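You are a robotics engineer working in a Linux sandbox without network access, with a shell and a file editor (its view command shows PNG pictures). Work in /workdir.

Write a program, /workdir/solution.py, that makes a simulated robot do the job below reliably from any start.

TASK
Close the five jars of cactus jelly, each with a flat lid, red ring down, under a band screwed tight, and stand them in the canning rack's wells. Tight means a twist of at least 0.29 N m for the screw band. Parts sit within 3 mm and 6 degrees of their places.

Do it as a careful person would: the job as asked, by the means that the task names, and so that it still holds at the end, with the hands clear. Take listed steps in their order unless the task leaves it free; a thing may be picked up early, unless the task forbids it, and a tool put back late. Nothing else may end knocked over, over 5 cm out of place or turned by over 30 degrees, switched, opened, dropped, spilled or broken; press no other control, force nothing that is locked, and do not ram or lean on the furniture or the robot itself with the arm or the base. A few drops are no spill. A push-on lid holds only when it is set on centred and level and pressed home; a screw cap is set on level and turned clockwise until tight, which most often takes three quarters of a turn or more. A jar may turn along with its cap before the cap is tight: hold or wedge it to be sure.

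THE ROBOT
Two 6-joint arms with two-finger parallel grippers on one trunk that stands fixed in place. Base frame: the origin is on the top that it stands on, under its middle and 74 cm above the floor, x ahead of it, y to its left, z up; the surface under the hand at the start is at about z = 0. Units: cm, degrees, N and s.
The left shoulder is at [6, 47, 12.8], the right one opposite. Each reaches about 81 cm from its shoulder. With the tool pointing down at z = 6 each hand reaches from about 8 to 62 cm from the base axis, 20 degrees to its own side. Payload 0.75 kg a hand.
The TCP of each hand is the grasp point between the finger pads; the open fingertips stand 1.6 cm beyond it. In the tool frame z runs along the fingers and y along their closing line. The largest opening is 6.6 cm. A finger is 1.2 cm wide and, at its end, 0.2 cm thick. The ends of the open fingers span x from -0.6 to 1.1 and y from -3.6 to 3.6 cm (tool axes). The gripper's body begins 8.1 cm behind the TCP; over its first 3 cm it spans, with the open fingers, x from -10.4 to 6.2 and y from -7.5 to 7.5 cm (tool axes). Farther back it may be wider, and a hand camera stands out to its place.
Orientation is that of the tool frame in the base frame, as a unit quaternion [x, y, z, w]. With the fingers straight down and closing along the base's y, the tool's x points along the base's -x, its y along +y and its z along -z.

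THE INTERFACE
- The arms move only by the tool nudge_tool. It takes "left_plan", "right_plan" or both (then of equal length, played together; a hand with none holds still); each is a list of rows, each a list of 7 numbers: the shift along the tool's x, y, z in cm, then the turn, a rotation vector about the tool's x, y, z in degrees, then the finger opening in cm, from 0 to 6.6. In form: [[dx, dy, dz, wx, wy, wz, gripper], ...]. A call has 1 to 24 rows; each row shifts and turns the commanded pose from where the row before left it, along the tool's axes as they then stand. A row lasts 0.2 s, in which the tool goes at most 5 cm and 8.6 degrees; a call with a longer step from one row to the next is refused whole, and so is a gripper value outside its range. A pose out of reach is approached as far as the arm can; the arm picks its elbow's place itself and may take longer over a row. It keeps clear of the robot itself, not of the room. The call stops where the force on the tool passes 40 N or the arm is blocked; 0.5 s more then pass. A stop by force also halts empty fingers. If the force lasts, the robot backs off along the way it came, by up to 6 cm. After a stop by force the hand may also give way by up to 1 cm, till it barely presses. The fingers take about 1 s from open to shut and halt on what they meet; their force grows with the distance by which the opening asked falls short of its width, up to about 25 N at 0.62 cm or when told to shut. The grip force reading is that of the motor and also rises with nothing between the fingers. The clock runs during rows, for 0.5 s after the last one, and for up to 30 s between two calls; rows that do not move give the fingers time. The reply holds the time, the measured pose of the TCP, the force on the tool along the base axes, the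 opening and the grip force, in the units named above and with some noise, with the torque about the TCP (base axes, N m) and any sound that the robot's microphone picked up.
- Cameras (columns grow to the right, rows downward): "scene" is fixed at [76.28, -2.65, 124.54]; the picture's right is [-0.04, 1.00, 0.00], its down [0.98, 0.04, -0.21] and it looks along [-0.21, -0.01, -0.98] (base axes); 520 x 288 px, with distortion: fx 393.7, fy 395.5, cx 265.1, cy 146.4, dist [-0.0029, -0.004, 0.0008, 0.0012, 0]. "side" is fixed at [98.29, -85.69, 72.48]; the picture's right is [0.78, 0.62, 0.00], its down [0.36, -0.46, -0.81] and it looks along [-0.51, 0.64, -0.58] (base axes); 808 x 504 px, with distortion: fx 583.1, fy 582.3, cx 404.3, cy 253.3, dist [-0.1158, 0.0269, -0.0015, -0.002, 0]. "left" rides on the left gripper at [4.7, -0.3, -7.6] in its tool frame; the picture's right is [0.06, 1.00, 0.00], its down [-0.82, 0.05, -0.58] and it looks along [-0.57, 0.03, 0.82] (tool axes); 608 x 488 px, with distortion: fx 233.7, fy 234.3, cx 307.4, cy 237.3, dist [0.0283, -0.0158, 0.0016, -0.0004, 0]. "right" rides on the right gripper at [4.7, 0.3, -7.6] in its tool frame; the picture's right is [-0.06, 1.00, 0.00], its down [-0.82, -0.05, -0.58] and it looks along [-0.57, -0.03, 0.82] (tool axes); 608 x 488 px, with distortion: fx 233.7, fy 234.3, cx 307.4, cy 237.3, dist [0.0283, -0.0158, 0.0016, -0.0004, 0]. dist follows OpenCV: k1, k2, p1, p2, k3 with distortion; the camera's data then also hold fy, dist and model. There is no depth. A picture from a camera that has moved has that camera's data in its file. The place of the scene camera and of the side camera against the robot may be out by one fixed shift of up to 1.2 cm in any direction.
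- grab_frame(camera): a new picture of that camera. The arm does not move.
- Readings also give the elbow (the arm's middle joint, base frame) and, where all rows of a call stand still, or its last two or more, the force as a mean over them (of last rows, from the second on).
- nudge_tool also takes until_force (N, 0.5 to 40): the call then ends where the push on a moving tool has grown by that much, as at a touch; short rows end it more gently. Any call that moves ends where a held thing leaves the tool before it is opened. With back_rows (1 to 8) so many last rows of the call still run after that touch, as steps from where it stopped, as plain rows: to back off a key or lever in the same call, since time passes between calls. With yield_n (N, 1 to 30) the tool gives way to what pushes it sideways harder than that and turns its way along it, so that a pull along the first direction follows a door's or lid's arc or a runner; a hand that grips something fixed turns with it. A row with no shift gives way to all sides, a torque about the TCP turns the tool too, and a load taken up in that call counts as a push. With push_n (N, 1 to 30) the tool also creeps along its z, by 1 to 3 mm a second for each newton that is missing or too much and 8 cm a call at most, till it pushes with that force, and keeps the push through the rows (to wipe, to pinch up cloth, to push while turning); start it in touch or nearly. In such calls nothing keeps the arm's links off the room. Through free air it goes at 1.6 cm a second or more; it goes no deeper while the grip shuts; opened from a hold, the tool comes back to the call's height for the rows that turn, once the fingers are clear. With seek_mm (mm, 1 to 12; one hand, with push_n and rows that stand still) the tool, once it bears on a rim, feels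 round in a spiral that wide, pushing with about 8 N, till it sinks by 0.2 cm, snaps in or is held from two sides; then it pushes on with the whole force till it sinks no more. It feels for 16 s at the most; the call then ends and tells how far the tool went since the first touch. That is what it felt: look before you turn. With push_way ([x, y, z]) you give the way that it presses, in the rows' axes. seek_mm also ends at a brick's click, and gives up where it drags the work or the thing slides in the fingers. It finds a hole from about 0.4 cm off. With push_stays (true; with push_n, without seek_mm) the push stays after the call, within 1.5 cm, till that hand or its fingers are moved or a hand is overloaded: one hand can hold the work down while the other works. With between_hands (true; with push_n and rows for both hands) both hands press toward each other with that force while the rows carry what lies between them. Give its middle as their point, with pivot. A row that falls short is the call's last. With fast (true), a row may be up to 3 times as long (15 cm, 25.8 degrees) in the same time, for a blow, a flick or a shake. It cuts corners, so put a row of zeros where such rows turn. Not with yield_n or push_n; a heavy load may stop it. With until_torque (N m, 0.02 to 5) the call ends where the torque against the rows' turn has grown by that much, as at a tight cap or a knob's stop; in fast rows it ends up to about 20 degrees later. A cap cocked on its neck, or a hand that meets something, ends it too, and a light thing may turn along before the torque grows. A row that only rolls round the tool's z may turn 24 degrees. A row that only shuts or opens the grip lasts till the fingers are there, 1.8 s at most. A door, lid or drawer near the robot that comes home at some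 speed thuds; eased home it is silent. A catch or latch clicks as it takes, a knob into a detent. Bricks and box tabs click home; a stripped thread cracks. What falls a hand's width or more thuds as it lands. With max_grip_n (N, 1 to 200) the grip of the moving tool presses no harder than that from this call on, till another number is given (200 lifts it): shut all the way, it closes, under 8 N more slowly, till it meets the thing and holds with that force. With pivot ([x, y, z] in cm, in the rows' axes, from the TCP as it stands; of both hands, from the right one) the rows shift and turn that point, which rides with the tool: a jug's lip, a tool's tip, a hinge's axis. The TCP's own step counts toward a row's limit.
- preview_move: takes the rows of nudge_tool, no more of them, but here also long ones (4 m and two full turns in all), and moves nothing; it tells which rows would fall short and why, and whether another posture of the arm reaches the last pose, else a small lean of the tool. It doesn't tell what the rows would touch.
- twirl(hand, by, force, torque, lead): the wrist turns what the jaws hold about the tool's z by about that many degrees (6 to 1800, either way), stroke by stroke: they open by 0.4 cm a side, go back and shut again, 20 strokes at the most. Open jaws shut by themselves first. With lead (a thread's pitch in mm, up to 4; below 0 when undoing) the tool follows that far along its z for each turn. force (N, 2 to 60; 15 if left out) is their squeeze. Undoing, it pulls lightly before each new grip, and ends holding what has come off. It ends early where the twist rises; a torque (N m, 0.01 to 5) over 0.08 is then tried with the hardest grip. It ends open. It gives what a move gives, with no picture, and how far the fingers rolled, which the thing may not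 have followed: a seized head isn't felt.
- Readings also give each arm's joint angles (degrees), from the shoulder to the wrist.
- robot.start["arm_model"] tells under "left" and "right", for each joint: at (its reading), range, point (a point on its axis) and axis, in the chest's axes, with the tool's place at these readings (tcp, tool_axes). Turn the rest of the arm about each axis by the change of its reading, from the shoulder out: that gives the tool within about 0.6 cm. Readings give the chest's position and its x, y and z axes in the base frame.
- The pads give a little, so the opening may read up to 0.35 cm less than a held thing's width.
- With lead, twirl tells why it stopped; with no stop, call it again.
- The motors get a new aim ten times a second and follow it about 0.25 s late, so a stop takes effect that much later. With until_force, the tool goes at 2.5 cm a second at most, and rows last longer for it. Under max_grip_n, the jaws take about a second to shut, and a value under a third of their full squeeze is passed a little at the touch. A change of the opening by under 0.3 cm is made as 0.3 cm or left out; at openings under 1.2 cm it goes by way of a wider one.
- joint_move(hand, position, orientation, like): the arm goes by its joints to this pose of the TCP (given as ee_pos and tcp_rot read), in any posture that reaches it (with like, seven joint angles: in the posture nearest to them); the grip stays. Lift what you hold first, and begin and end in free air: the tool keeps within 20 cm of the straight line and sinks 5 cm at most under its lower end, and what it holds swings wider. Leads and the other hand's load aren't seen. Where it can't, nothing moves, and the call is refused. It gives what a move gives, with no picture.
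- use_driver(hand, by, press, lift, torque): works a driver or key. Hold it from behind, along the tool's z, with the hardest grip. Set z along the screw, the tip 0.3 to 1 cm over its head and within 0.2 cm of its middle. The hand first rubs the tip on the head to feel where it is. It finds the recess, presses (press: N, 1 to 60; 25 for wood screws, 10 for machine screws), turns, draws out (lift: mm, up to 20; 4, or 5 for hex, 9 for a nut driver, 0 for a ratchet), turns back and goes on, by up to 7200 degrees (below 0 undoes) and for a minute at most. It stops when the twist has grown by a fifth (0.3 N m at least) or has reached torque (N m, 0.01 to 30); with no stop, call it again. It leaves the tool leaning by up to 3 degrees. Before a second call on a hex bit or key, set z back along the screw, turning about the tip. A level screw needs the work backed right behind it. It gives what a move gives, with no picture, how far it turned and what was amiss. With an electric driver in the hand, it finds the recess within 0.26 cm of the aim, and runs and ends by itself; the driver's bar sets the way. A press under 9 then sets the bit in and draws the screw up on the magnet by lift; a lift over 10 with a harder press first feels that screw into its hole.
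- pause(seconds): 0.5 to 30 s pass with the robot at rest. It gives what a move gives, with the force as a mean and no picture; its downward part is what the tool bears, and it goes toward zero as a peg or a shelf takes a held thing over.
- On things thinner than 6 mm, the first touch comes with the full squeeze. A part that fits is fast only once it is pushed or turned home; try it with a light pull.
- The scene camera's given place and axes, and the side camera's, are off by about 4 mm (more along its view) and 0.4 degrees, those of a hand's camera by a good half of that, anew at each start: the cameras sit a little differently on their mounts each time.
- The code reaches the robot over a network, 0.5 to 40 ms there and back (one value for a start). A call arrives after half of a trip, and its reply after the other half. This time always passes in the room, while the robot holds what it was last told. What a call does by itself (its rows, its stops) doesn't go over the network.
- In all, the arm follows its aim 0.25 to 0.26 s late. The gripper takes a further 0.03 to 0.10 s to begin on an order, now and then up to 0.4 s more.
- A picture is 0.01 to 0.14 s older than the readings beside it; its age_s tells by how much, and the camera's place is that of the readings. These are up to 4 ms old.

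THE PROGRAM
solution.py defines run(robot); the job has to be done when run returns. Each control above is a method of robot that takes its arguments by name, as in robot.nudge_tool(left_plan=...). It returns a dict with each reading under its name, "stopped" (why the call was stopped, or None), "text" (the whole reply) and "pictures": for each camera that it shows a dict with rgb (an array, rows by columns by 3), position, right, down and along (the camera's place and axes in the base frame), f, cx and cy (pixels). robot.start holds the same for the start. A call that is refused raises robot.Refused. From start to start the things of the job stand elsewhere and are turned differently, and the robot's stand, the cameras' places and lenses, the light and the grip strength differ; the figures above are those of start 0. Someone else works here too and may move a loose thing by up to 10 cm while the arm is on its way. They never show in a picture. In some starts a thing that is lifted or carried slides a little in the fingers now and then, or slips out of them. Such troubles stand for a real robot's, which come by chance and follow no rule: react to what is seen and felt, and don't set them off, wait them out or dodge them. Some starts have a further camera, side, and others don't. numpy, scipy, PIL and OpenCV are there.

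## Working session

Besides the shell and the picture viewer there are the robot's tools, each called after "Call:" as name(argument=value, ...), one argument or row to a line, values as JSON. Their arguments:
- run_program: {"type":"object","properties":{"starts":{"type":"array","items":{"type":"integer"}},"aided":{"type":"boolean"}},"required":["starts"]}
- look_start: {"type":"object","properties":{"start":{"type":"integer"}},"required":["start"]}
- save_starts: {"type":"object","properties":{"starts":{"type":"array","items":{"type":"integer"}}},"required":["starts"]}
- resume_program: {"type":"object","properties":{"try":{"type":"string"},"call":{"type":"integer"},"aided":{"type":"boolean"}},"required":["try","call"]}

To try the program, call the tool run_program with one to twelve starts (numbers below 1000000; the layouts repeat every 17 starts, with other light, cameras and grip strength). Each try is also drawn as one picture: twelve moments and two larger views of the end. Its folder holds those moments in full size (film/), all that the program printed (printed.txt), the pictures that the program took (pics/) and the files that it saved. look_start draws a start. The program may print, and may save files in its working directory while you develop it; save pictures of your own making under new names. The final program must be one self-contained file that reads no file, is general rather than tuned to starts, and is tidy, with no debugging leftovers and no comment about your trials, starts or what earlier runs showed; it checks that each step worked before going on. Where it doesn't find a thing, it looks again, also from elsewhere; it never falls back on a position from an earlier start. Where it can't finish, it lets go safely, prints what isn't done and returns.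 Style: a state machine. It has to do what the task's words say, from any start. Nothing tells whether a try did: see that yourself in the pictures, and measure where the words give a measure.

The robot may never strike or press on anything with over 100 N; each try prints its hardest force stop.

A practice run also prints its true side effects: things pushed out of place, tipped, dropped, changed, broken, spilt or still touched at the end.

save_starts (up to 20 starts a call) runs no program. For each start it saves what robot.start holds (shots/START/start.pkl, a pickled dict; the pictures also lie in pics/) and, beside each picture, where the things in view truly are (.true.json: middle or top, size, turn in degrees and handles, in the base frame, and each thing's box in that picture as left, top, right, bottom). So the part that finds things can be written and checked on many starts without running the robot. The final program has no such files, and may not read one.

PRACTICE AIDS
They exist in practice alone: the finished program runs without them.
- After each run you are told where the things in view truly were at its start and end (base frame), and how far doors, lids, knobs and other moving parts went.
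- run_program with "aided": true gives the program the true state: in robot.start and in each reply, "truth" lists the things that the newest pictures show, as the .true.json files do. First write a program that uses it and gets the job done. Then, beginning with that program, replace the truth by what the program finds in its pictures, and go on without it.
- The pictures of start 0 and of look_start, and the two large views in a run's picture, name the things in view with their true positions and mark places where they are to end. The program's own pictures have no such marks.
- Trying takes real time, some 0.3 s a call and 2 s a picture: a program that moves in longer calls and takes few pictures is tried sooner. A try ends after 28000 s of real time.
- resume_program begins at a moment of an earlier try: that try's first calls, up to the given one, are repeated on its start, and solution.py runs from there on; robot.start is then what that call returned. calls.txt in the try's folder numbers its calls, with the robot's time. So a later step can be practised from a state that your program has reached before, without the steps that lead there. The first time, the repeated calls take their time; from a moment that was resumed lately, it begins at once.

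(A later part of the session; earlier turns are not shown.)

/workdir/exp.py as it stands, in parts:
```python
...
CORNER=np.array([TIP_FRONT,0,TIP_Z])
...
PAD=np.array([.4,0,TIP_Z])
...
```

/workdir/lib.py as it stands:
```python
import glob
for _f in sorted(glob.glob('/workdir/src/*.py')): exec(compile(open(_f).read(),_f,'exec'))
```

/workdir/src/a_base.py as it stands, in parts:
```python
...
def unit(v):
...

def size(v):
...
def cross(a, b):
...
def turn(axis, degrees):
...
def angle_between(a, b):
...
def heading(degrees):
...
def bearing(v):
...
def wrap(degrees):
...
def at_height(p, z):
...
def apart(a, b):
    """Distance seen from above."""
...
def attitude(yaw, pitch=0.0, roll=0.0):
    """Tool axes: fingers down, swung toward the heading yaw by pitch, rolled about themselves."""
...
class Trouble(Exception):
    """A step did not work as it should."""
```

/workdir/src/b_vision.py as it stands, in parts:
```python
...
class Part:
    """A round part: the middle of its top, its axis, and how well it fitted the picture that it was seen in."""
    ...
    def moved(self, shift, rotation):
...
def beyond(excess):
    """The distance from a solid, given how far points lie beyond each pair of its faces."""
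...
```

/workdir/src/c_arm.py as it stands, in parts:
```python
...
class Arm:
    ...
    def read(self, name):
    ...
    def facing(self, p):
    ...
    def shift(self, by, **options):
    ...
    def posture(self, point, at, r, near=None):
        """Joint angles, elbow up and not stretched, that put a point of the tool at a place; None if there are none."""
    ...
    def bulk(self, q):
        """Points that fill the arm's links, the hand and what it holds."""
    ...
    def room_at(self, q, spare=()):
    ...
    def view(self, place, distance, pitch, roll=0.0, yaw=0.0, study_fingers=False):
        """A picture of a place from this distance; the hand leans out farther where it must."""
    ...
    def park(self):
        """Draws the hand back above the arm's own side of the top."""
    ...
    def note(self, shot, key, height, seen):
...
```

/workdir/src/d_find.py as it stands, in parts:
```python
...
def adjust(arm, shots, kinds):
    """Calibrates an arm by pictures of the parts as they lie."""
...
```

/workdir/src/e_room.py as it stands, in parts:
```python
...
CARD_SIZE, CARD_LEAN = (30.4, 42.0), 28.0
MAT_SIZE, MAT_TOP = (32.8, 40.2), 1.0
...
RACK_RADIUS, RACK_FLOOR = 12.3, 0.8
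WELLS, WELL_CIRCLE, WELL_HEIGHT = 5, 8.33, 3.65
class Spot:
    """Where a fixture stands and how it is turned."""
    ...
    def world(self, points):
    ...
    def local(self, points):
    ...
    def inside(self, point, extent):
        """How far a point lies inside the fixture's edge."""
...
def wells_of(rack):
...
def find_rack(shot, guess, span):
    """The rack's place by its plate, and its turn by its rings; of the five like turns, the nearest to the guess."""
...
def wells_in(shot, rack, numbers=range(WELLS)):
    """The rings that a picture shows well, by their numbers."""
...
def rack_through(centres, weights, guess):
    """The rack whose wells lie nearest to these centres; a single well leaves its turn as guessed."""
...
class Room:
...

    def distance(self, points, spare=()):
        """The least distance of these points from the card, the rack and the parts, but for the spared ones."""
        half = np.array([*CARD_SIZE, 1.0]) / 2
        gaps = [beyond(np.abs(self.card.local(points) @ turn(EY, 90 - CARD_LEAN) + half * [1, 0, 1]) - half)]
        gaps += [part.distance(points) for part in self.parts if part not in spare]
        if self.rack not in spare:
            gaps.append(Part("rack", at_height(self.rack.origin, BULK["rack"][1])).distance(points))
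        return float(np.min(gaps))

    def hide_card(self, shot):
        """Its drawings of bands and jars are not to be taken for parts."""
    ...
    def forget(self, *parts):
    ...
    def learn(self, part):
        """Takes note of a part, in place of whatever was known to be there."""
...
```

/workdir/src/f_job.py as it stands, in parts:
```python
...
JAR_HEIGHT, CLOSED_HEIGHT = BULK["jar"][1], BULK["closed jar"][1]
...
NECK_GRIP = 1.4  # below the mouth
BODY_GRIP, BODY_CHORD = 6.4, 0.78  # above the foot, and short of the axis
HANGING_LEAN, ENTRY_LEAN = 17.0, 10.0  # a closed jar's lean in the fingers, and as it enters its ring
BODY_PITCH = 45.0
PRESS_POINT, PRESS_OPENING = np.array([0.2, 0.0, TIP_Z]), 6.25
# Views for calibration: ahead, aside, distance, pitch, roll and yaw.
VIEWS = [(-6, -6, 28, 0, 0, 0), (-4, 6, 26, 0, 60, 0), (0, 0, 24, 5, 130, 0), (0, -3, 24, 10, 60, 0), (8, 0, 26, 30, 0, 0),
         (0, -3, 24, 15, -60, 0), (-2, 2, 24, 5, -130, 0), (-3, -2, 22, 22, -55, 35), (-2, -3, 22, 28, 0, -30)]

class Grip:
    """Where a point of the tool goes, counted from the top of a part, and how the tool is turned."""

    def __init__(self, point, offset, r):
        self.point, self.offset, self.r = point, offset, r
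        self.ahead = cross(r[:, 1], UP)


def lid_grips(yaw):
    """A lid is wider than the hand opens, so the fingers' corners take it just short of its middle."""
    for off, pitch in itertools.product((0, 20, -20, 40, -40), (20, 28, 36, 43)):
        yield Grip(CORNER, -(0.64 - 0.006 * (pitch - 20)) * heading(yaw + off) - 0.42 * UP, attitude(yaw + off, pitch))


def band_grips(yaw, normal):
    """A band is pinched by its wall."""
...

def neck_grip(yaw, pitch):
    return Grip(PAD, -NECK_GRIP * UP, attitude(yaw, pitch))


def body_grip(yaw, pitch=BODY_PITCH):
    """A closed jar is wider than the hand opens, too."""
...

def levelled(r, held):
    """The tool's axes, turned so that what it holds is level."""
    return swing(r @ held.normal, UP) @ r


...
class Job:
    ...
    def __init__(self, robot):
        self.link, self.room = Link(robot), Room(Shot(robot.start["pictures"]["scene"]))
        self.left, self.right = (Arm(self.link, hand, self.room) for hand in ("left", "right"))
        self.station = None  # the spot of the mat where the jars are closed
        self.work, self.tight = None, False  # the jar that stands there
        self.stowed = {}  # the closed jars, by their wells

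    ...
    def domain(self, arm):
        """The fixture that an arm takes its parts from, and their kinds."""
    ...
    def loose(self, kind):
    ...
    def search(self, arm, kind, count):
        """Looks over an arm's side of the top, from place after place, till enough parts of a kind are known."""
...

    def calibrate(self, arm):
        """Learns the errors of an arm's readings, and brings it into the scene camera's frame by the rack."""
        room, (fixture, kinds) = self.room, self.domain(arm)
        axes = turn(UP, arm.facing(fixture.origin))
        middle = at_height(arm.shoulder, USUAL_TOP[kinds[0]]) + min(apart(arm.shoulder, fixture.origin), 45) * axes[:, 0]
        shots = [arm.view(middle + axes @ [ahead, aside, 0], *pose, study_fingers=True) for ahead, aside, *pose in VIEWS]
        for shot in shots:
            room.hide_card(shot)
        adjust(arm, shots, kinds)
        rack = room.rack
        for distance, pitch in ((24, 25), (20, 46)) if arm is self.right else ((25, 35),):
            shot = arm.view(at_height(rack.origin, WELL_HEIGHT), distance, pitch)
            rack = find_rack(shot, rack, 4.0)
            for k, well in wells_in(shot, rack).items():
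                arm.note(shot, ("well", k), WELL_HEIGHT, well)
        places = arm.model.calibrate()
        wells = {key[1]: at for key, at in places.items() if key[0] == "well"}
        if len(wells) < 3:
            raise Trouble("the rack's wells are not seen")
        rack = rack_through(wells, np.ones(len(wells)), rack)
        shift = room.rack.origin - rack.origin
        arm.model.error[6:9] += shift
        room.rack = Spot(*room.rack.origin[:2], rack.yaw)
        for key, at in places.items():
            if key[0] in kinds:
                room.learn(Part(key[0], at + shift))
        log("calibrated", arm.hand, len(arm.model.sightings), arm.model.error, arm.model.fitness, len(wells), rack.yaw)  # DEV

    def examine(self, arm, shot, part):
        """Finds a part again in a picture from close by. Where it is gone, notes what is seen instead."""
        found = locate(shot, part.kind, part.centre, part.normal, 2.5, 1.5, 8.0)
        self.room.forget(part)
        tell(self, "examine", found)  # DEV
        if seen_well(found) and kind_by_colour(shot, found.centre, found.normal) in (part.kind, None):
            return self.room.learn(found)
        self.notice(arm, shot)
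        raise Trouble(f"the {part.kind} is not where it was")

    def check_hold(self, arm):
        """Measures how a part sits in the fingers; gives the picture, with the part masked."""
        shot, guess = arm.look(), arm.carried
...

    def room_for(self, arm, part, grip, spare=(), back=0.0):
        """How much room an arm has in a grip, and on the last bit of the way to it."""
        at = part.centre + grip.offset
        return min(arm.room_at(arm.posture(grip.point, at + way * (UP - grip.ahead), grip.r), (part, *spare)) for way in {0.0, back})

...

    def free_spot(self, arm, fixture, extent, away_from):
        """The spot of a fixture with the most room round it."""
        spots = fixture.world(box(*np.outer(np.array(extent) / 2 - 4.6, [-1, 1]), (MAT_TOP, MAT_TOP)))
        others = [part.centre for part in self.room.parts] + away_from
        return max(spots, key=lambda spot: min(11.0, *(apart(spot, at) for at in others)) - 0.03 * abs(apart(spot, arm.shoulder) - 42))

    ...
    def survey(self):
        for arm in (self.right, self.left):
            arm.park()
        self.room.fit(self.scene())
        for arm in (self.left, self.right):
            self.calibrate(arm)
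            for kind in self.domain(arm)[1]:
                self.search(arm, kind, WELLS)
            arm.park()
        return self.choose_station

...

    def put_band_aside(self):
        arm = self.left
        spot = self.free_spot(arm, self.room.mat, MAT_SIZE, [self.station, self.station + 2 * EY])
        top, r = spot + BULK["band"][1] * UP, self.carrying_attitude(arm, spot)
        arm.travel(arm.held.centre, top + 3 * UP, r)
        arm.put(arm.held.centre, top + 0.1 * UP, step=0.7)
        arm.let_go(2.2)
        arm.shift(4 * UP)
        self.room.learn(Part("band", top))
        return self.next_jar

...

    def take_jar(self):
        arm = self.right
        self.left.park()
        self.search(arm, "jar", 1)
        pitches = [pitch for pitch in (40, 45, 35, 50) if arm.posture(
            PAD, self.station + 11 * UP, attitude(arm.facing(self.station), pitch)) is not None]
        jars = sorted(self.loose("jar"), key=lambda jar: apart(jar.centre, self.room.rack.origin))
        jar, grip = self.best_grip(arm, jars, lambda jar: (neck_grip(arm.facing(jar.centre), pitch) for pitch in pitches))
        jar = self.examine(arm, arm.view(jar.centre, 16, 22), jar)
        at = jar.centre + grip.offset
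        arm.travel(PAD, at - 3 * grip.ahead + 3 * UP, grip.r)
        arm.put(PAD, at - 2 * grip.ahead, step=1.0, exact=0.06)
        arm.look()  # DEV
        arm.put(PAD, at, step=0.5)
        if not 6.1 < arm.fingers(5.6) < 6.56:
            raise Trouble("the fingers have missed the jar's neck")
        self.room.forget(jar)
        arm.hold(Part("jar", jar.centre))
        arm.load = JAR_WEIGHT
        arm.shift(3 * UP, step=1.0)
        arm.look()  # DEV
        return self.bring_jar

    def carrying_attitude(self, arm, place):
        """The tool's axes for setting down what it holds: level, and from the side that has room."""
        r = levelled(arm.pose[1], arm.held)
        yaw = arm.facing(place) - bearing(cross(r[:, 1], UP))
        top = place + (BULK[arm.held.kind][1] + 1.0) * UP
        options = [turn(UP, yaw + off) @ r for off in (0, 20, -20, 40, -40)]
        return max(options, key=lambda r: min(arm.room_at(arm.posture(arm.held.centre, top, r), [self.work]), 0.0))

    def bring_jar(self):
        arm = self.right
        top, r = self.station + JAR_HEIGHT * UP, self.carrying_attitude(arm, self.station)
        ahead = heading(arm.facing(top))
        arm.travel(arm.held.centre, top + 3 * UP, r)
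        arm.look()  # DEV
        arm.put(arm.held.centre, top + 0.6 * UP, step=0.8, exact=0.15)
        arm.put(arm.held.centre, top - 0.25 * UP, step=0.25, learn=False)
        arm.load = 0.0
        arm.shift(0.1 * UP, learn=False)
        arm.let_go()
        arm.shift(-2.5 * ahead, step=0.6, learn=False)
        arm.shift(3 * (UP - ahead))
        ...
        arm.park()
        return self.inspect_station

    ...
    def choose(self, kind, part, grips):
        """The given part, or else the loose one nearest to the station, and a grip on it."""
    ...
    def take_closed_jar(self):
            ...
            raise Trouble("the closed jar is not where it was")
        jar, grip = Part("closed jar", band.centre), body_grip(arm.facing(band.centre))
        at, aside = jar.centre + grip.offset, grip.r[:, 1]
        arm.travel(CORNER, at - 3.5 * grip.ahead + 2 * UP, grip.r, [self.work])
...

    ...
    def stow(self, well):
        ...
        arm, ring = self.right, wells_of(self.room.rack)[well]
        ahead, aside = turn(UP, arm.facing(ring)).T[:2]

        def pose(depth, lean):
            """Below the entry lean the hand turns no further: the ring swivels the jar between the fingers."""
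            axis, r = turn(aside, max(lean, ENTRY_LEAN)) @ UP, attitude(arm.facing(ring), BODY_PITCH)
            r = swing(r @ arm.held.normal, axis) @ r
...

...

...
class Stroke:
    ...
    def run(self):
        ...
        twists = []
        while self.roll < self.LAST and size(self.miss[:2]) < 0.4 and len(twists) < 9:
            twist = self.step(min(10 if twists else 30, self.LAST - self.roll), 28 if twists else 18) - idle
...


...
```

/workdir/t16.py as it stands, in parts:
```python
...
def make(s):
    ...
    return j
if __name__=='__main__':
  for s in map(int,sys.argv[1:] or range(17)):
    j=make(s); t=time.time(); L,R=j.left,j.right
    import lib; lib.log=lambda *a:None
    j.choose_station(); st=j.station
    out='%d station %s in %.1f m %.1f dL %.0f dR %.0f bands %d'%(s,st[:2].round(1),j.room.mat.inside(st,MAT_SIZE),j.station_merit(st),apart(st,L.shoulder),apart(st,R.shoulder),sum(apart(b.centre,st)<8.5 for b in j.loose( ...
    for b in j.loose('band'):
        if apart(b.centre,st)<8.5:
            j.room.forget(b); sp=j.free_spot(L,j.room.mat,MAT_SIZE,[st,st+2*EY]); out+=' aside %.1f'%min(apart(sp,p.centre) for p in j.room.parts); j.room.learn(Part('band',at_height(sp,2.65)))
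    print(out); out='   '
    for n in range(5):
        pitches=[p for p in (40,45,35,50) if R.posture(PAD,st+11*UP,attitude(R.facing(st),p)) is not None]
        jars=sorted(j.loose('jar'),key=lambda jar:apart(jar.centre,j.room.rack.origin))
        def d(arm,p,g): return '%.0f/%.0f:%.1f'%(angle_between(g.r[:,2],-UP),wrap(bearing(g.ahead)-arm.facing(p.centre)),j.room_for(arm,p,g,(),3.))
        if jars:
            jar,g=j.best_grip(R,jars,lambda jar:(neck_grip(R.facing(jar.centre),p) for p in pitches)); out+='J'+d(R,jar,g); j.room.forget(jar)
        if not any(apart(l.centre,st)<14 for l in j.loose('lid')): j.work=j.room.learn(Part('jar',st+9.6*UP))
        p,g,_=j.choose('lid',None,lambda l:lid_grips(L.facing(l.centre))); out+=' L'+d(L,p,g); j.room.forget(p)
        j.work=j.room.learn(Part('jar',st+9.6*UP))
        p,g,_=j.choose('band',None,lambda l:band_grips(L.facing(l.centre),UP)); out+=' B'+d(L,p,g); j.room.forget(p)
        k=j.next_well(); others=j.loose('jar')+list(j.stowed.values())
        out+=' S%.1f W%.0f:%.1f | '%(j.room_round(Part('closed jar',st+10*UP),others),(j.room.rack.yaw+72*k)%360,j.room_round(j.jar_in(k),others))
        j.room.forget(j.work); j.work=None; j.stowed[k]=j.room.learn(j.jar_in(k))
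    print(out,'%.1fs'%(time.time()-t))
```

View /workdir/w/a.png

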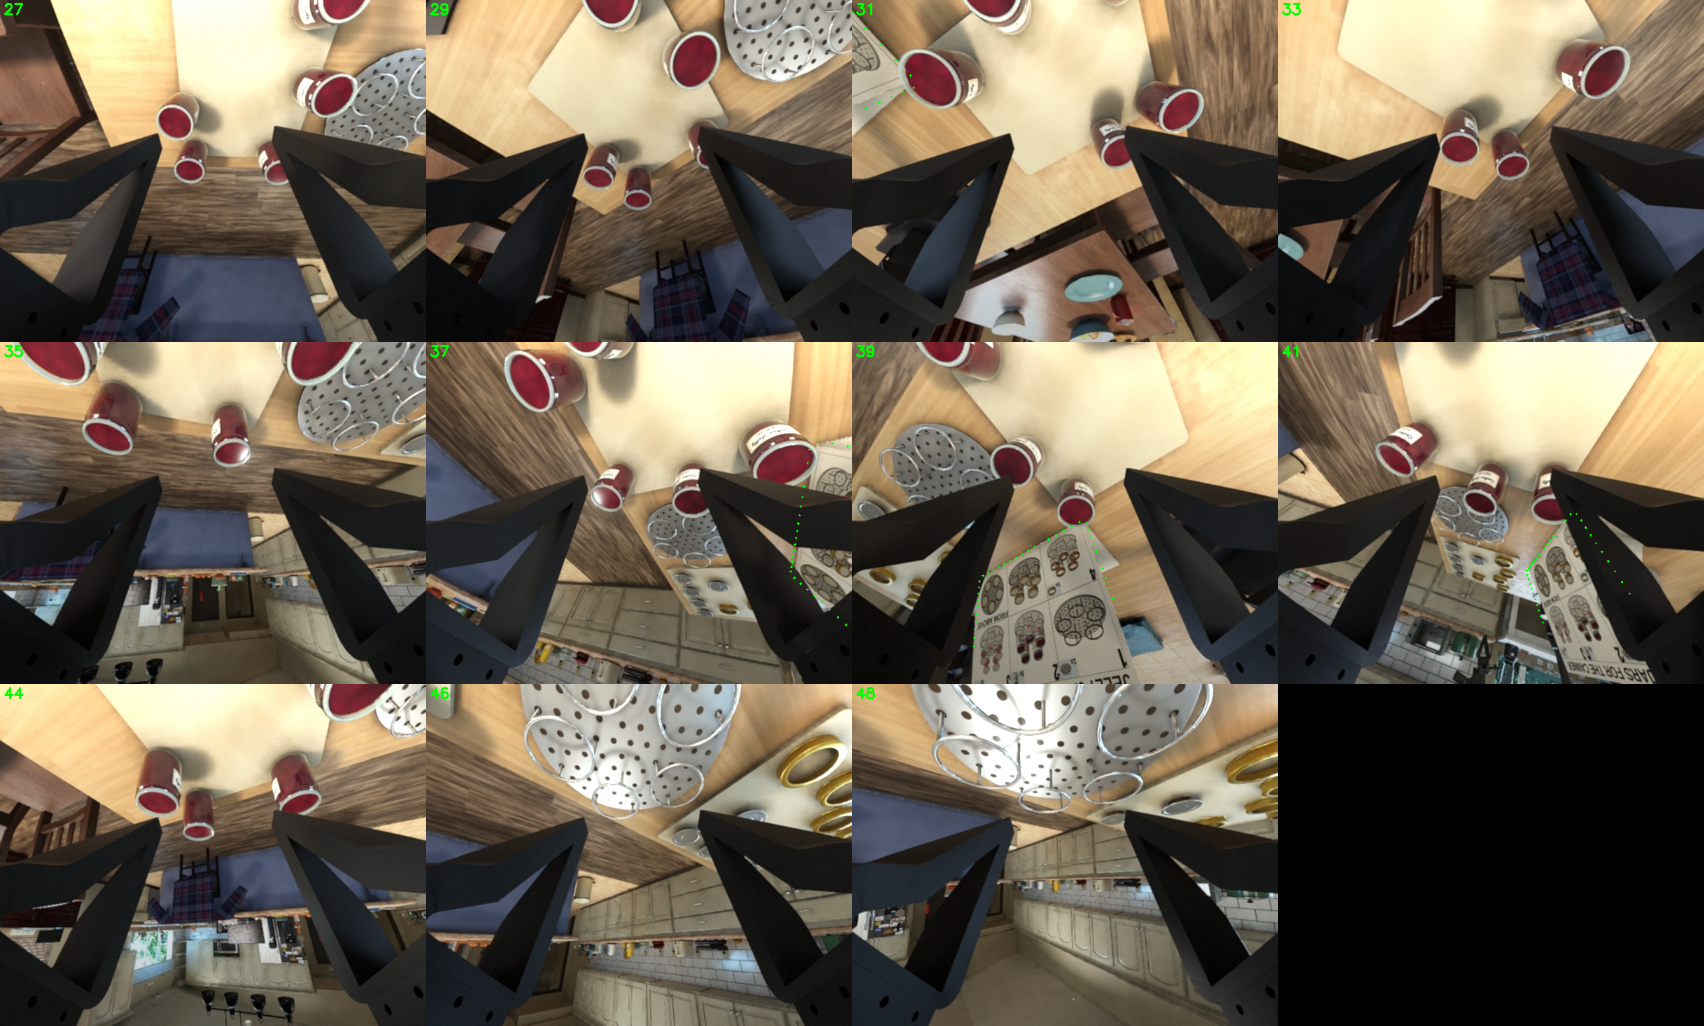

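```bash
cd /workdir && python3 - <<'EOF'
s=open('src/f_job.py').read()
def rep(a,b,new):
    global s
    i=s.index(a); j=s.index(b,i); s=s[:i]+new+s[j:]
rep('BODY_PITCH = 45.0','PRESS_POINT,','BODY_PITCHES, YAWS = (45.0, 52.0), (0, 10, -10, 20, -20, 30, -30)\n')
rep('class Grip:','def lid_grips','''class Grip:
    """Where a point of the tool goes, counted from the top of a part, and how the tool is turned.

    Its stops are the places that it passes there: how far ahead, and how far up."""

    def __init__(self, point, offset, r, stops=((0.0, 0.0), (-3.0, 3.0))):
        self.point, self.offset, self.r = point, offset, r
        self.ahead = unit(cross(r[:, 1], UP))
        self.stops = [offset + ahead * self.ahead + up * UP for ahead, up in stops]


''')
rep('def neck_grip(','def levelled','''def neck_grips(yaw, pitch):
    return [Grip(PAD, -NECK_GRIP * UP, attitude(yaw + off, pitch)) for off in YAWS]


def body_grips(yaw, pitch, in_rack=False):
    """A closed jar is wider than the hand opens, too. It is tipped as it is taken, so it is set down more flatly."""
    stops = ((-2.0, 0.0), (0.0, 0.0), (1.2, 3.0)) if in_rack else ((-2.0, 0.0), (2.4, 1.0))
    return [Grip(CORNER, (BODY_GRIP - CLOSED_HEIGHT) * UP - BODY_CHORD * heading(yaw + off),
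                 attitude(yaw + off, pitch + in_rack * (HANGING_LEAN - ENTRY_LEAN)), stops) for off in YAWS]


def crowding(gap):
    """The cost of having no more room than this."""
    return np.exp(-1.5 * np.maximum(gap, -5.0))


''')
s=s.replace('''        self.station = None  # the spot of the mat where the jars are closed
''','''        self.station, self.pitch = None, None  # the spot of the mat where jars are closed, and how they are taken from it
''')
rep('    def calibrate(self, arm):','    def examine(','''    def calibrate(self, arm):
        """Learns the errors of an arm's readings. Gives the rack and the parts as that arm sees them."""
        room, (fixture, kinds) = self.room, self.domain(arm)
        axes = turn(UP, arm.facing(fixture.origin))
        middle = at_height(arm.shoulder, USUAL_TOP[kinds[0]]) + min(apart(arm.shoulder, fixture.origin), 45) * axes[:, 0]
        shots = [arm.view(middle + axes @ [ahead, aside, 0], *pose, study_fingers=True) for ahead, aside, *pose in VIEWS]
        for shot in shots:
            room.hide_card(shot)
        adjust(arm, shots, kinds)
        rack = room.rack
        for distance, pitch in ((24, 25), (20, 46)):
            shot = arm.view(at_height(rack.origin, WELL_HEIGHT), distance, pitch)
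            rack = find_rack(shot, rack, 4.0)
            for k, well in wells_in(shot, rack).items():
                arm.note(shot, ("well", k), WELL_HEIGHT, well)
        places = arm.model.calibrate()
        wells = {key[1]: at for key, at in places.items() if key[0] == "well"}
        if len(wells) < 3:
            raise Trouble("the rack's wells are not seen")
        log("calibrated", arm.hand, len(arm.model.sightings), arm.model.error, arm.model.fitness, len(wells), rack.yaw)  # DEV
        arm.park()
        return rack_through(wells, np.ones(len(wells)), rack), [Part(key[0], at) for key, at in places.items() if key[0] in kinds]

    def join_frames(self, seen):
        """Each arm tells how far off the rack is, though not quite which way; together they tell where it is."""
        def misfit(x):
            return [apart(x, arm.shoulder) - apart(rack.origin, arm.shoulder) for arm, (rack, _) in seen.items()]

        origin = at_height(least_squares(misfit, self.room.rack.origin[:2]).x, 0.0)
        log("scene shift", origin - self.room.rack.origin, origin)  # DEV
        self.room.shift(origin - self.room.rack.origin)
        for arm, (rack, parts) in seen.items():
            error = arm.facing(origin) - arm.facing(rack.origin)
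            arm.model.error[0] += error * arm.model.axes[0, 2]
            for part in parts:
                self.room.learn(part.moved(arm.shoulder - turn(UP, error) @ arm.shoulder, turn(UP, error)))
            self.room.rack = Spot(*origin[:2], rack.yaw + error)
            log("  ", arm.hand, "%.2f %.2f" % (error, self.room.rack.yaw))  # DEV

''')
rep('    def room_for(','    def free_spot(','''    def room_for(self, arm, part, grip, spare=()):
        """How much room an arm has in a grip, and on the last bit of the way to it."""
        return min(arm.room_at(arm.posture(grip.point, part.centre + stop, grip.r), (part, *spare)) for stop in grip.stops)

    def best_grip(self, arm, parts, grips, spare=(), enough=0.75 * BERTH):
        """The first of these parts and its grips that has enough room, or else the one with the most."""
        tried = []
        for part in parts:
            for grip in grips(part):
                tried.append((self.room_for(arm, part, grip, spare), part, grip))
                if tried[-1][0] > enough:
                    return part, grip
        gap, part, grip = max(tried, key=lambda option: option[0], default=(-1, None, None))
        log("  ! little room", arm.hand, "%.2f" % gap)  # DEV
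        if gap < 0:
            raise Trouble(f"the {arm.hand} hand has no room to take the next part" if tried else "a part is missing")
        return part, grip

    def jar_in(self, well):
        return Part("closed jar", at_height(wells_of(self.room.rack)[well], RACK_FLOOR + CLOSED_HEIGHT))

    def waiting_jars(self):
        """The open jars in the order in which they are taken: those that crowd the rack go first."""
        return sorted(self.loose("jar"), key=lambda jar: apart(jar.centre, self.room.rack.origin))

    def gaps_round(self, jar, pitch):
        """For each grip on a closed jar, the right arm's room: to the card, each well's jar and each waiting jar."""
        arm, others = self.right, [*map(self.jar_in, range(WELLS)), *self.waiting_jars()]
        table = [np.full(1 + len(others), -np.inf)]
        for grip in body_grips(arm.facing(jar.centre), pitch, apart(jar.centre, self.room.rack.origin) < RACK_RADIUS):
            postures = [arm.posture(grip.point, jar.centre + stop, grip.r) for stop in grip.stops]
            if all(q is not None for q in postures):
                points = np.vstack([arm.bulk(q) for q in postures])
                table.append([self.room.card_distance(points), *(other.distance(points).min() + 0.4 for other in others)])
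        return np.array(table)

    def best_order(self, at_station, at_wells):
        """The cost of the least crowded order in which to fill the free wells, and that order."""
        def cost(order):
            total = 0.0
            for n, well in enumerate(order):
                standing = [0, *(1 + k for k in (*self.stowed, *order[:n])), *range(2 + WELLS + n, at_station.shape[1])]
                total += sum(crowding(table[:, standing].min(1).max()) for table in (at_station, at_wells[well]))
            return total

        return min((cost(order), order) for order in itertools.permutations(set(range(WELLS)) - set(self.stowed)))

    def gaps_in_rack(self, pitch):
        return [self.gaps_round(self.jar_in(well), pitch) for well in range(WELLS)]

    def next_well(self):
        at_station = self.gaps_round(Part("closed jar", self.station + CLOSED_HEIGHT * UP), self.pitch)
        return self.best_order(at_station, self.gaps_in_rack(self.pitch))[1][0]

    def station_cost(self, spot, pitch, at_wells):
        if self.left.posture(PAD, spot + 17 * UP, attitude(self.left.facing(spot))) is None:
            return np.inf
        lids = sorted(apart(lid.centre, spot) for lid in self.loose("lid")) + [np.inf] * 2
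        cost = self.best_order(self.gaps_round(Part("closed jar", spot + CLOSED_HEIGHT * UP), pitch), at_wells)[0]
        return cost + crowding(2 * (lids[0] - 6.5)) + crowding(lids[1] - 10.5) + 0.1 * len(self.bands_near(spot))

    def bands_near(self, spot):
        return [band for band in self.loose("band") if apart(band.centre, spot) < 8.5]

''')
rep('        for arm in (self.left, self.right):\n            self.calibrate(arm)','    def put_band_aside','''        self.join_frames({arm: self.calibrate(arm) for arm in (self.left, self.right)})
        for arm in (self.left, self.right):
            for kind in self.domain(arm)[1]:
                self.search(arm, kind, WELLS)
            arm.park()
        return self.choose_station

    def choose_station(self):
        """The jars are closed near the corner of the mat that both hands reach; the mat keeps them from turning."""
        corner = np.array([3.8, 3.8, 0.0]) - np.array([*MAT_SIZE, 0.0]) / 2
        spots = [self.room.mat.world(corner + [x, y, MAT_TOP]) for x in (0, 1, 2, 3.5, 5, 7) for y in (0, 1.5, 3)]
        at_wells = {pitch: self.gaps_in_rack(pitch) for pitch in BODY_PITCHES}
        self.station, self.pitch = min(itertools.product(spots, BODY_PITCHES),
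                                       key=lambda option: self.station_cost(*option, at_wells[option[1]]))
        log("station", self.station, self.pitch, "%.2f" % self.station_cost(self.station, self.pitch, at_wells[self.pitch]), len(self.room.parts))  # DEV
        return self.next_jar

    def next_jar(self):
        if len(self.stowed) == WELLS:
            return self.finish
        for band in self.bands_near(self.station):
            return partial(self.take_band, band, self.put_band_aside)
        crowded = any(apart(lid.centre, self.station) < 14 for lid in self.loose("lid"))
        return self.take_lid if crowded and not self.left.held else self.take_jar

''')
rep('        pitches = [pitch for pitch in (40','        jar = self.examine(arm, arm.view(jar.centre, 16','''        pitches = sorted((40, 45, 35, 50, 55, 60), key=lambda pitch: -min(self.room_at_station(pitch), BERTH))[:3]
        jar, grip = self.best_grip(arm, self.waiting_jars(), lambda jar: (
            grip for pitch in pitches for grip in neck_grips(arm.facing(jar.centre), pitch)))
''')
s=s.replace('''    def take_jar(self):''','''    def room_at_station(self, pitch):
        jar = Part("jar", self.station + JAR_HEIGHT * UP)
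        return max(self.room_for(self.right, jar, grip) for grip in neck_grips(self.right.facing(jar.centre), pitch))

    def take_jar(self):''')
rep('        options = [turn(UP, yaw + off) @ r','    def bring_jar','''        held, arm.held = arm.held, None
        gaps = {off: arm.room_at(arm.posture(held.centre, top, turn(UP, yaw + off) @ r), [self.work]) for off in (*YAWS, 40, -40)}
        arm.held = held
        return turn(UP, yaw + max(gaps, key=lambda off: min(gaps[off], BERTH))) @ r

''')
s=s.replace("top = place + (BULK[arm.held.kind][1] + 1.0) * UP","top = place + BULK[arm.held.kind][1] * UP")
s=s.replace("        ahead = heading(arm.facing(top))\n","        ahead = cross(r[:, 1], UP)\n")
s=s.replace('''        jar, grip = Part("closed jar", band.centre), body_grip(arm.facing(band.centre))
''','''        jar, grip = self.best_grip(arm, [Part("closed jar", band.centre)], lambda jar: body_grips(
            arm.facing(jar.centre), self.pitch), (self.work, self.room.rack), BERTH)
''')
s=s.replace('''        ahead, aside = turn(UP, arm.facing(ring)).T[:2]
''','''        held, arm.held = arm.held, None
        grip = self.best_grip(arm, [self.jar_in(well)], lambda jar: body_grips(arm.facing(ring), self.pitch, True), [self.room.rack])[1]
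        arm.held, ahead, aside = held, grip.ahead, grip.r[:, 1]
''')
s=s.replace("attitude(arm.facing(ring), BODY_PITCH)","grip.r")
s=s.replace("-(0.64 - 0.006 * (pitch - 20))","-(0.74 - 0.006 * (pitch - 20))")
s=s.replace("size(self.miss[:2]) < 0.4","size(self.miss[:2]) < 0.6")
open('src/f_job.py','w').write(s)
s=open('src/e_room.py').read()
rep('    def distance(self, points, spare=()):','        gaps += [part','''    def shift(self, by):
        self.card, self.mat, self.board, self.rack = (
            Spot(*(spot.origin + by)[:2], spot.yaw) for spot in (self.card, self.mat, self.board, self.rack))

    def card_distance(self, points):
        half = np.array([*CARD_SIZE, 1.0]) / 2
        return beyond(np.abs(self.card.local(points) @ turn(EY, 90 - CARD_LEAN) + half * [1, 0, 1]) - half).min()

    def distance(self, points, spare=()):
        """The least distance of these points from the card, the rack and the parts, but for the spared ones."""
        gaps = [self.card_distance(points)]
''')
s=s.replace("[part.distance(points) for part in self.parts","[part.distance(points).min() for part in self.parts").replace("BULK[\"rack\"][1])).distance(points))","BULK[\"rack\"][1])).distance(points).min())").replace("return float(np.min(gaps))","return float(min(gaps))")
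open('src/e_room.py','w').write(s)
s=open('t16.py').read()
s=s[:s.index("if __name__")]+'''if __name__=='__main__':
  for s in map(int,sys.argv[1:] or range(17)):
    j=make(s); t=time.time(); L,R=j.left,j.right
    import lib; lib.log=lambda *a:None
    j.choose_station(); st=j.station
    out='%d station %s in %.1f p %d dL %.0f dR %.0f %.1fs'%(s,st[:2].round(1),j.room.mat.inside(st,MAT_SIZE),j.pitch,apart(st,L.shoulder),apart(st,R.shoulder),time.time()-t)
    for b in j.bands_near(st):
            j.room.forget(b); sp=j.free_spot(L,j.room.mat,MAT_SIZE,[st,st+2*EY]); out+=' aside %.1f'%min(apart(sp,p.centre) for p in j.room.parts); j.room.learn(Part('band',at_height(sp,2.65)))
    print(out); out='   '
    for n in range(5):
        pitches = sorted((40, 45, 35, 50, 55, 60), key=lambda pitch: -min(j.room_at_station(pitch), BERTH))[:3]
        def d(arm,p,g,spare=()): return '%.0f/%.0f:%.1f'%(angle_between(g.r[:,2],-UP),wrap(bearing(g.ahead)-arm.facing(p.centre)),j.room_for(arm,p,g,spare))
        if not any(apart(l.centre,st)<14 for l in j.loose('lid')): j.work=j.room.learn(Part('jar',st+9.6*UP))
        p,g,_=j.choose('lid',None,lambda l:lid_grips(L.facing(l.centre))); out+=' L'+d(L,p,g); j.room.forget(p,j.work); j.work=None
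        if j.waiting_jars():
            jar,g=j.best_grip(R,j.waiting_jars(),lambda jar:(g for p in pitches for g in neck_grips(R.facing(jar.centre),p))); out+=' J'+d(R,jar,g)+'>%.1f'%j.room_at_station(angle_between(g.r[:,2],-UP)); j.room.forget(jar)
        j.work=j.room.learn(Part('jar',st+9.6*UP))
        p,g,_=j.choose('band',None,lambda l:band_grips(L.facing(l.centre),UP)); j.room.forget(p)
        k=j.next_well(); sp=(j.work,j.room.rack)
        out+=' S'+d(R,*j.best_grip(R,[Part('closed jar',st+10*UP)],lambda jar:body_grips(R.facing(jar.centre),j.pitch),sp,BERTH),sp)[3:]
        out+=' W'+d(R,*j.best_grip(R,[j.jar_in(k)],lambda jar:body_grips(R.facing(jar.centre),j.pitch,True),sp),sp)[3:]+' |'
        j.room.forget(j.work); j.work=None; j.stowed[k]=j.room.learn(j.jar_in(k))
    print(out)
'''
open('t16.py','w').write(s)
EOF
sed -i 's/^    r=Rob(); r.start=\(.*\); j=Job(r)/    r=Rob(); r.start=\1; j=Job(r)/' t16.py; python3 t16.py 2>&1 | tail -40
```

```text
0 station [35.7 16.4] in 3.8 p 45 dL 43 dR 70 2.7s aside 10.4
    L20/0:2.5 J40/0:1.9>2.6 S10:2.0 W0:9.5 | L20/0:2.0 J40/0:1.9>2.6 S10:2.0 W0:3.3 | L20/0:2.2 J40/0:10.0>2.6 S10:2.0 W0:4.9 | L20/0:2.7 J40/0:21.7>2.6 S10:2.0 W-20:2.1 | L20/0:13.5 S30:0.3 W-20:1.4 |
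1 station [39.5 10.4] in 3.8 p 52 dL 50 dR 66 2.1s aside 9.8
    L20/-20:2.6 J50/20:1.7>2.3 S0:1.3 W0:2.9 | L28/0:1.7 J50/0:2.0>2.3 S0:1.3 W0:3.1 | L20/0:2.1 J50/0:2.4>2.3 S0:1.3 W0:2.8 | L20/0:2.4 J50/0:5.8>2.3 S0:1.3 W0:3.6 | L20/0:10.6 J50/0:11.8>2.3 S0:1.3 W10:1.7 |
2 station [42.2 10.3] in 3.8 p 45 dL 52 dR 68 2.0s aside 8.8
    L20/-20:2.1 J40/0:2.6>4.9 S0:2.8 W0:10.2 | L28/0:1.6 J40/0:6.1>4.9 S0:2.8 W0:2.9 | L20/0:2.0 J40/0:2.5>4.9 S0:2.8 W0:5.6 | L20/0:2.3 J40/0:12.0>4.9 S0:2.8 W-20:3.4 | L20/0:12.5 J40/0:22.1>3.3 S0:2.8 W-20:2.6 |
3 station [37.5 15.9] in 3.8 p 52 dL 44 dR 70 2.7s aside 9.8
    L20/0:2.6 J45/20:2.0>2.4 S20:2.2 W0:8.7 | L20/0:2.0 J45/0:7.4>2.4 S20:2.2 W0:3.1 | L20/0:2.1 J45/0:3.9>2.4 S20:2.2 W0:2.8 | L20/0:2.5 J45/0:6.8>2.4 S20:1.6 W0:5.7 | L20/0:12.3 J45/0:21.7>2.4 S20:1.6 W10:1.6 |
4 station [38.5 10.3] in 3.8 p 45 dL 49 dR 66 2.2s aside 11.1
    L20/-20:2.2 J40/0:1.8>2.7 S20:1.5 W0:5.4 | L20/0:1.9 J40/0:4.9>2.7 S20:1.5 W0:3.2 | L20/0:2.1 J40/0:7.3>2.7 S20:1.5 W0:2.7 | L20/0:2.5 J45/0:16.0>1.8 S0:0.5 W20:1.9 | L20/0:3.9 S0:0.5 W30:3.1 |
5 station [40.8 11.7] in 3.8 p 52 dL 50 dR 68 2.4s aside 9.7
    L20/0:2.5 J50/0:3.8>2.0 S0:0.9 W0:4.7 | L20/0:2.0 J50/0:2.1>2.0 S0:0.9 W0:3.2 | L20/0:2.1 J50/0:6.9>2.0 S0:0.9 W0:2.4 | L20/0:2.4 J50/0:7.2>2.0 S0:0.9 W30:2.6 | L20/0:13.6 J50/0:13.0>2.0 S0:0.9 W10:1.6 |
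6 station [38.5 12. ] in 3.8 p 52 dL 48 dR 67 2.4s aside 10.7
    L20/0:2.0 J40/0:1.9>2.0 S10:2.1 W0:5.7 | L20/0:2.0 J40/0:1.7>2.0 S10:2.1 W0:3.2 | L20/0:2.1 J40/0:9.8>2.0 S10:2.1 W0:2.8 | L20/0:2.5 J40/0:11.1>2.0 S10:2.1 W0:3.3 | L20/0:6.7 J40/0:14.4>2.0 S10:2.0 W10:1.9 |
7 station [40.3 10.7] in 3.8 p 52 dL 50 dR 67 2.1s aside 10.6
    L20/20:1.5 J40/0:4.6>2.2 S10:2.1 W0:7.1 | L20/0:2.0 J40/0:10.7>2.2 S10:2.1 W0:3.3 | L20/0:2.1 J40/0:5.9>2.2 S10:2.1 W0:2.7 | L20/0:2.5 J40/0:16.4>2.2 S0:1.6 W10:1.8 | L20/0:4.5 S0:1.6 W0:1.7 |
8 station [40.4 10.3] in 3.8 p 52 dL 50 dR 67 2.1s aside 9.7
    L20/0:2.7 J40/0:2.3>2.2 S20:1.9 W0:3.3 | L28/0:1.6 J40/0:4.6>2.2 S20:1.9 W0:3.1 | L20/0:2.1 J40/0:8.1>2.2 S20:1.9 W0:2.8 | L20/0:2.4 J40/0:1.9>2.2 S20:1.9 W0:2.2 | L20/0:12.1 J40/0:10.7>2.2 S20:1.9 W10:1.8 |
9 station [33.9 17.8] in 3.8 p 52 dL 40 dR 70 3.0s aside 11.3
Traceback (most recent call last):
  File "/workdir/t16.py", line 33, in <module>
    out+=' S'+d(R,*j.best_grip(R,[Part('closed jar',st+10*UP)],lambda jar:body_grips(R.facing(jar.centre),j.pitch),sp,BERTH),sp)[3:]
                   ~~~~~~~~~~~^^^^^^^^^^^^^^^^^^^^^^^^^^^^^^^^^^^^^^^^^^^^^^^^^^^^^^^^^^^^^^^^^^^^^^^^^^^^^^^^^^^^^^^^^^^^^^
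  File "/workdir/src/f_job.py", line 192, in best_grip
    raise Trouble(f"the {arm.hand} hand has no room to take the next part" if tried else "a part is missing")
lib.Trouble: the right hand has no room to take the next part
```

```bash
cd /workdir && cat > t21.py <<'EOF'
from t16 import *
import lib; lib.log=lambda *a:None
for s in (9,0,4,15):
    j=make(s); R=j.right; room=j.room
    print(s,[w[:2].round(1) for w in wells_of(room.rack)], room.card.origin, room.mat.origin, room.mat.yaw)
    j.choose_station()
    for pitch in (45,52,58):
        print(pitch); print(j.gaps_round(Part('closed jar',j.station+10.02*UP),pitch)[1:,:6].T)
    for k in range(5): 
        T=j.gaps_round(j.jar_in(k),52)[1:,:6]; T[:,1+k]=9; print('well',k,T.min(1).max().round(1),T[T.min(1).argmax()])
EOF
python3 t21.py 2>&1 | head -60
```

```text
9 [array([36.4, -3.5]), array([ 42.3, -11.4]), array([51.5, -8.2]), array([51.4,  1.6]), array([42. ,  4.5])] [26.95 -4.45  0.  ] [46.85 33.75  0.  ] -1.375
45
[[-0.46 -0.49 -0.49  0.02 -0.45]
 [ 4.53  3.72  4.95  2.35  6.15]
 [12.6  12.11 13.9  11.71 15.74]
 [16.38 14.6  18.18 13.45 19.74]
 [11.55  9.94 12.58  8.35 13.08]
 [ 1.81  0.6   3.18  0.63  4.14]]
52
[[-0.21  0.11 -0.3   0.89 -0.5   1.23 -0.48]
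 [ 3.24  3.4   3.91  1.67  5.83  1.6   7.68]
 [11.77 11.1  13.06 10.7  15.48  9.61 17.47]
 [16.01 14.24 17.9  12.61 19.73 12.12 20.47]
 [11.55 10.12 12.57  7.9  13.11  6.02 13.56]
 [ 1.83  0.33  3.05  0.02  4.13  0.27  4.68]]
58
[[ 0.04  0.43 -0.43  1.25 -0.47  1.85 -0.49]
 [ 2.02  1.85  2.3   1.46  5.65  1.38  7.68]
 [11.26 10.92 11.67  8.78 15.34  7.44 17.47]
 [15.81 15.35 16.28 12.07 19.73 11.46 20.48]
 [11.55 10.89 12.03  7.66 13.11  5.42 13.67]
 [ 1.84  1.37  2.31 -0.82  4.12 -0.1   4.7 ]]
well 0 -0.2 [-0.22  9.    0.18  8.45 10.49  6.5 ]
well 1 3.6 [ 8.69  3.69  9.    3.56 11.32 11.51]
well 2 -1.8 [ 5.32 -0.46 -1.84  9.    2.7   3.27]
well 3 -1.6 [10.11  2.54 -0.46 -1.62  9.    1.92]
well 4 -2.0 [ 5.23 -1.98 -0.96  3.71  3.13  9.  ]
0 [array([37.2, -4.3]), array([ 43.2, -12. ]), array([52.4, -8.7]), array([52.1,  1.1]), array([42.7,  3.8])] [25.75 -2.5   0.  ] [48.45 32.6   0.  ] -0.375
45
[[ 1.14  2.02  0.06  2.58 -0.48  2.63 -0.49]
 [ 4.01  2.99  4.28  1.75  5.39  1.77  6.91]
 [11.76 11.21 13.12 10.86 14.97  9.97 16.67]
 [15.42 13.6  17.15 12.33 18.61 11.89 19.23]
 [10.36  8.87 11.23  7.26 11.72  5.89 12.09]
 [ 0.72 -0.18  1.97 -0.18  2.89  0.72  3.48]]
52
[[ 1.54  2.5   0.46  3.32 -0.49  3.77 -0.4 ]
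 [ 2.74  3.01  3.16  0.89  5.03  0.88  6.88]
 [10.92 10.2  12.2  10.1  14.72  9.16 16.67]
 [15.15 13.37 16.82 11.49 18.62 10.86 19.24]
 [10.36  9.15 11.22  7.   11.73  5.11 12.23]
 [ 0.7  -0.59  1.82 -0.76  2.88  0.02  3.43]]
58
[[ 1.82  2.29  1.3   3.65 -0.48  4.29 -0.43]
 [ 1.57  1.52  1.73  0.68  4.89  0.67  6.89]
 [10.41 10.07 10.82  8.33 14.64  7.05 16.67]
 [14.98 14.54 15.42 10.96 18.6  10.19 19.26]
 [10.36  9.89 10.74  6.82 11.74  4.51 12.35]
 [ 0.69  0.23  1.15 -0.92  2.87 -0.82  3.45]]
well 0 0.2 [ 1.63  9.    0.18  8.72 10.61  6.37]
well 1 3.6 [10.85  3.59  9.    3.66 11.46 11.37]
well 2 -1.7 [11.38  1.34 -1.69  9.    3.73  5.74]
well 3 -1.9 [12.78  2.28 -0.46 -1.9   9.    1.68]
well 4 -1.9 [ 6.63 -1.88 -0.39  4.28  3.04  9.  ]
4 [array([39.9, -8.6]), array([ 45.5, -16.6]), array([ 54.9, -13.7]), array([55. , -3.9]), array([45.8, -0.7])] [32.05 -4.45  0.  ] [51.9 26.   0. ] -2.75
45
[[ 0.82  1.41 -0.08  1.5  -0.48  0.95 -0.5 ]
 [ 2.61  2.91  3.16  1.09  4.44  0.73  6.07]
 [10.82  9.89 12.42  9.86 14.2   8.68 15.82]
 [15.36 13.62 16.96 11.93 17.98 11.04 18.38]
```

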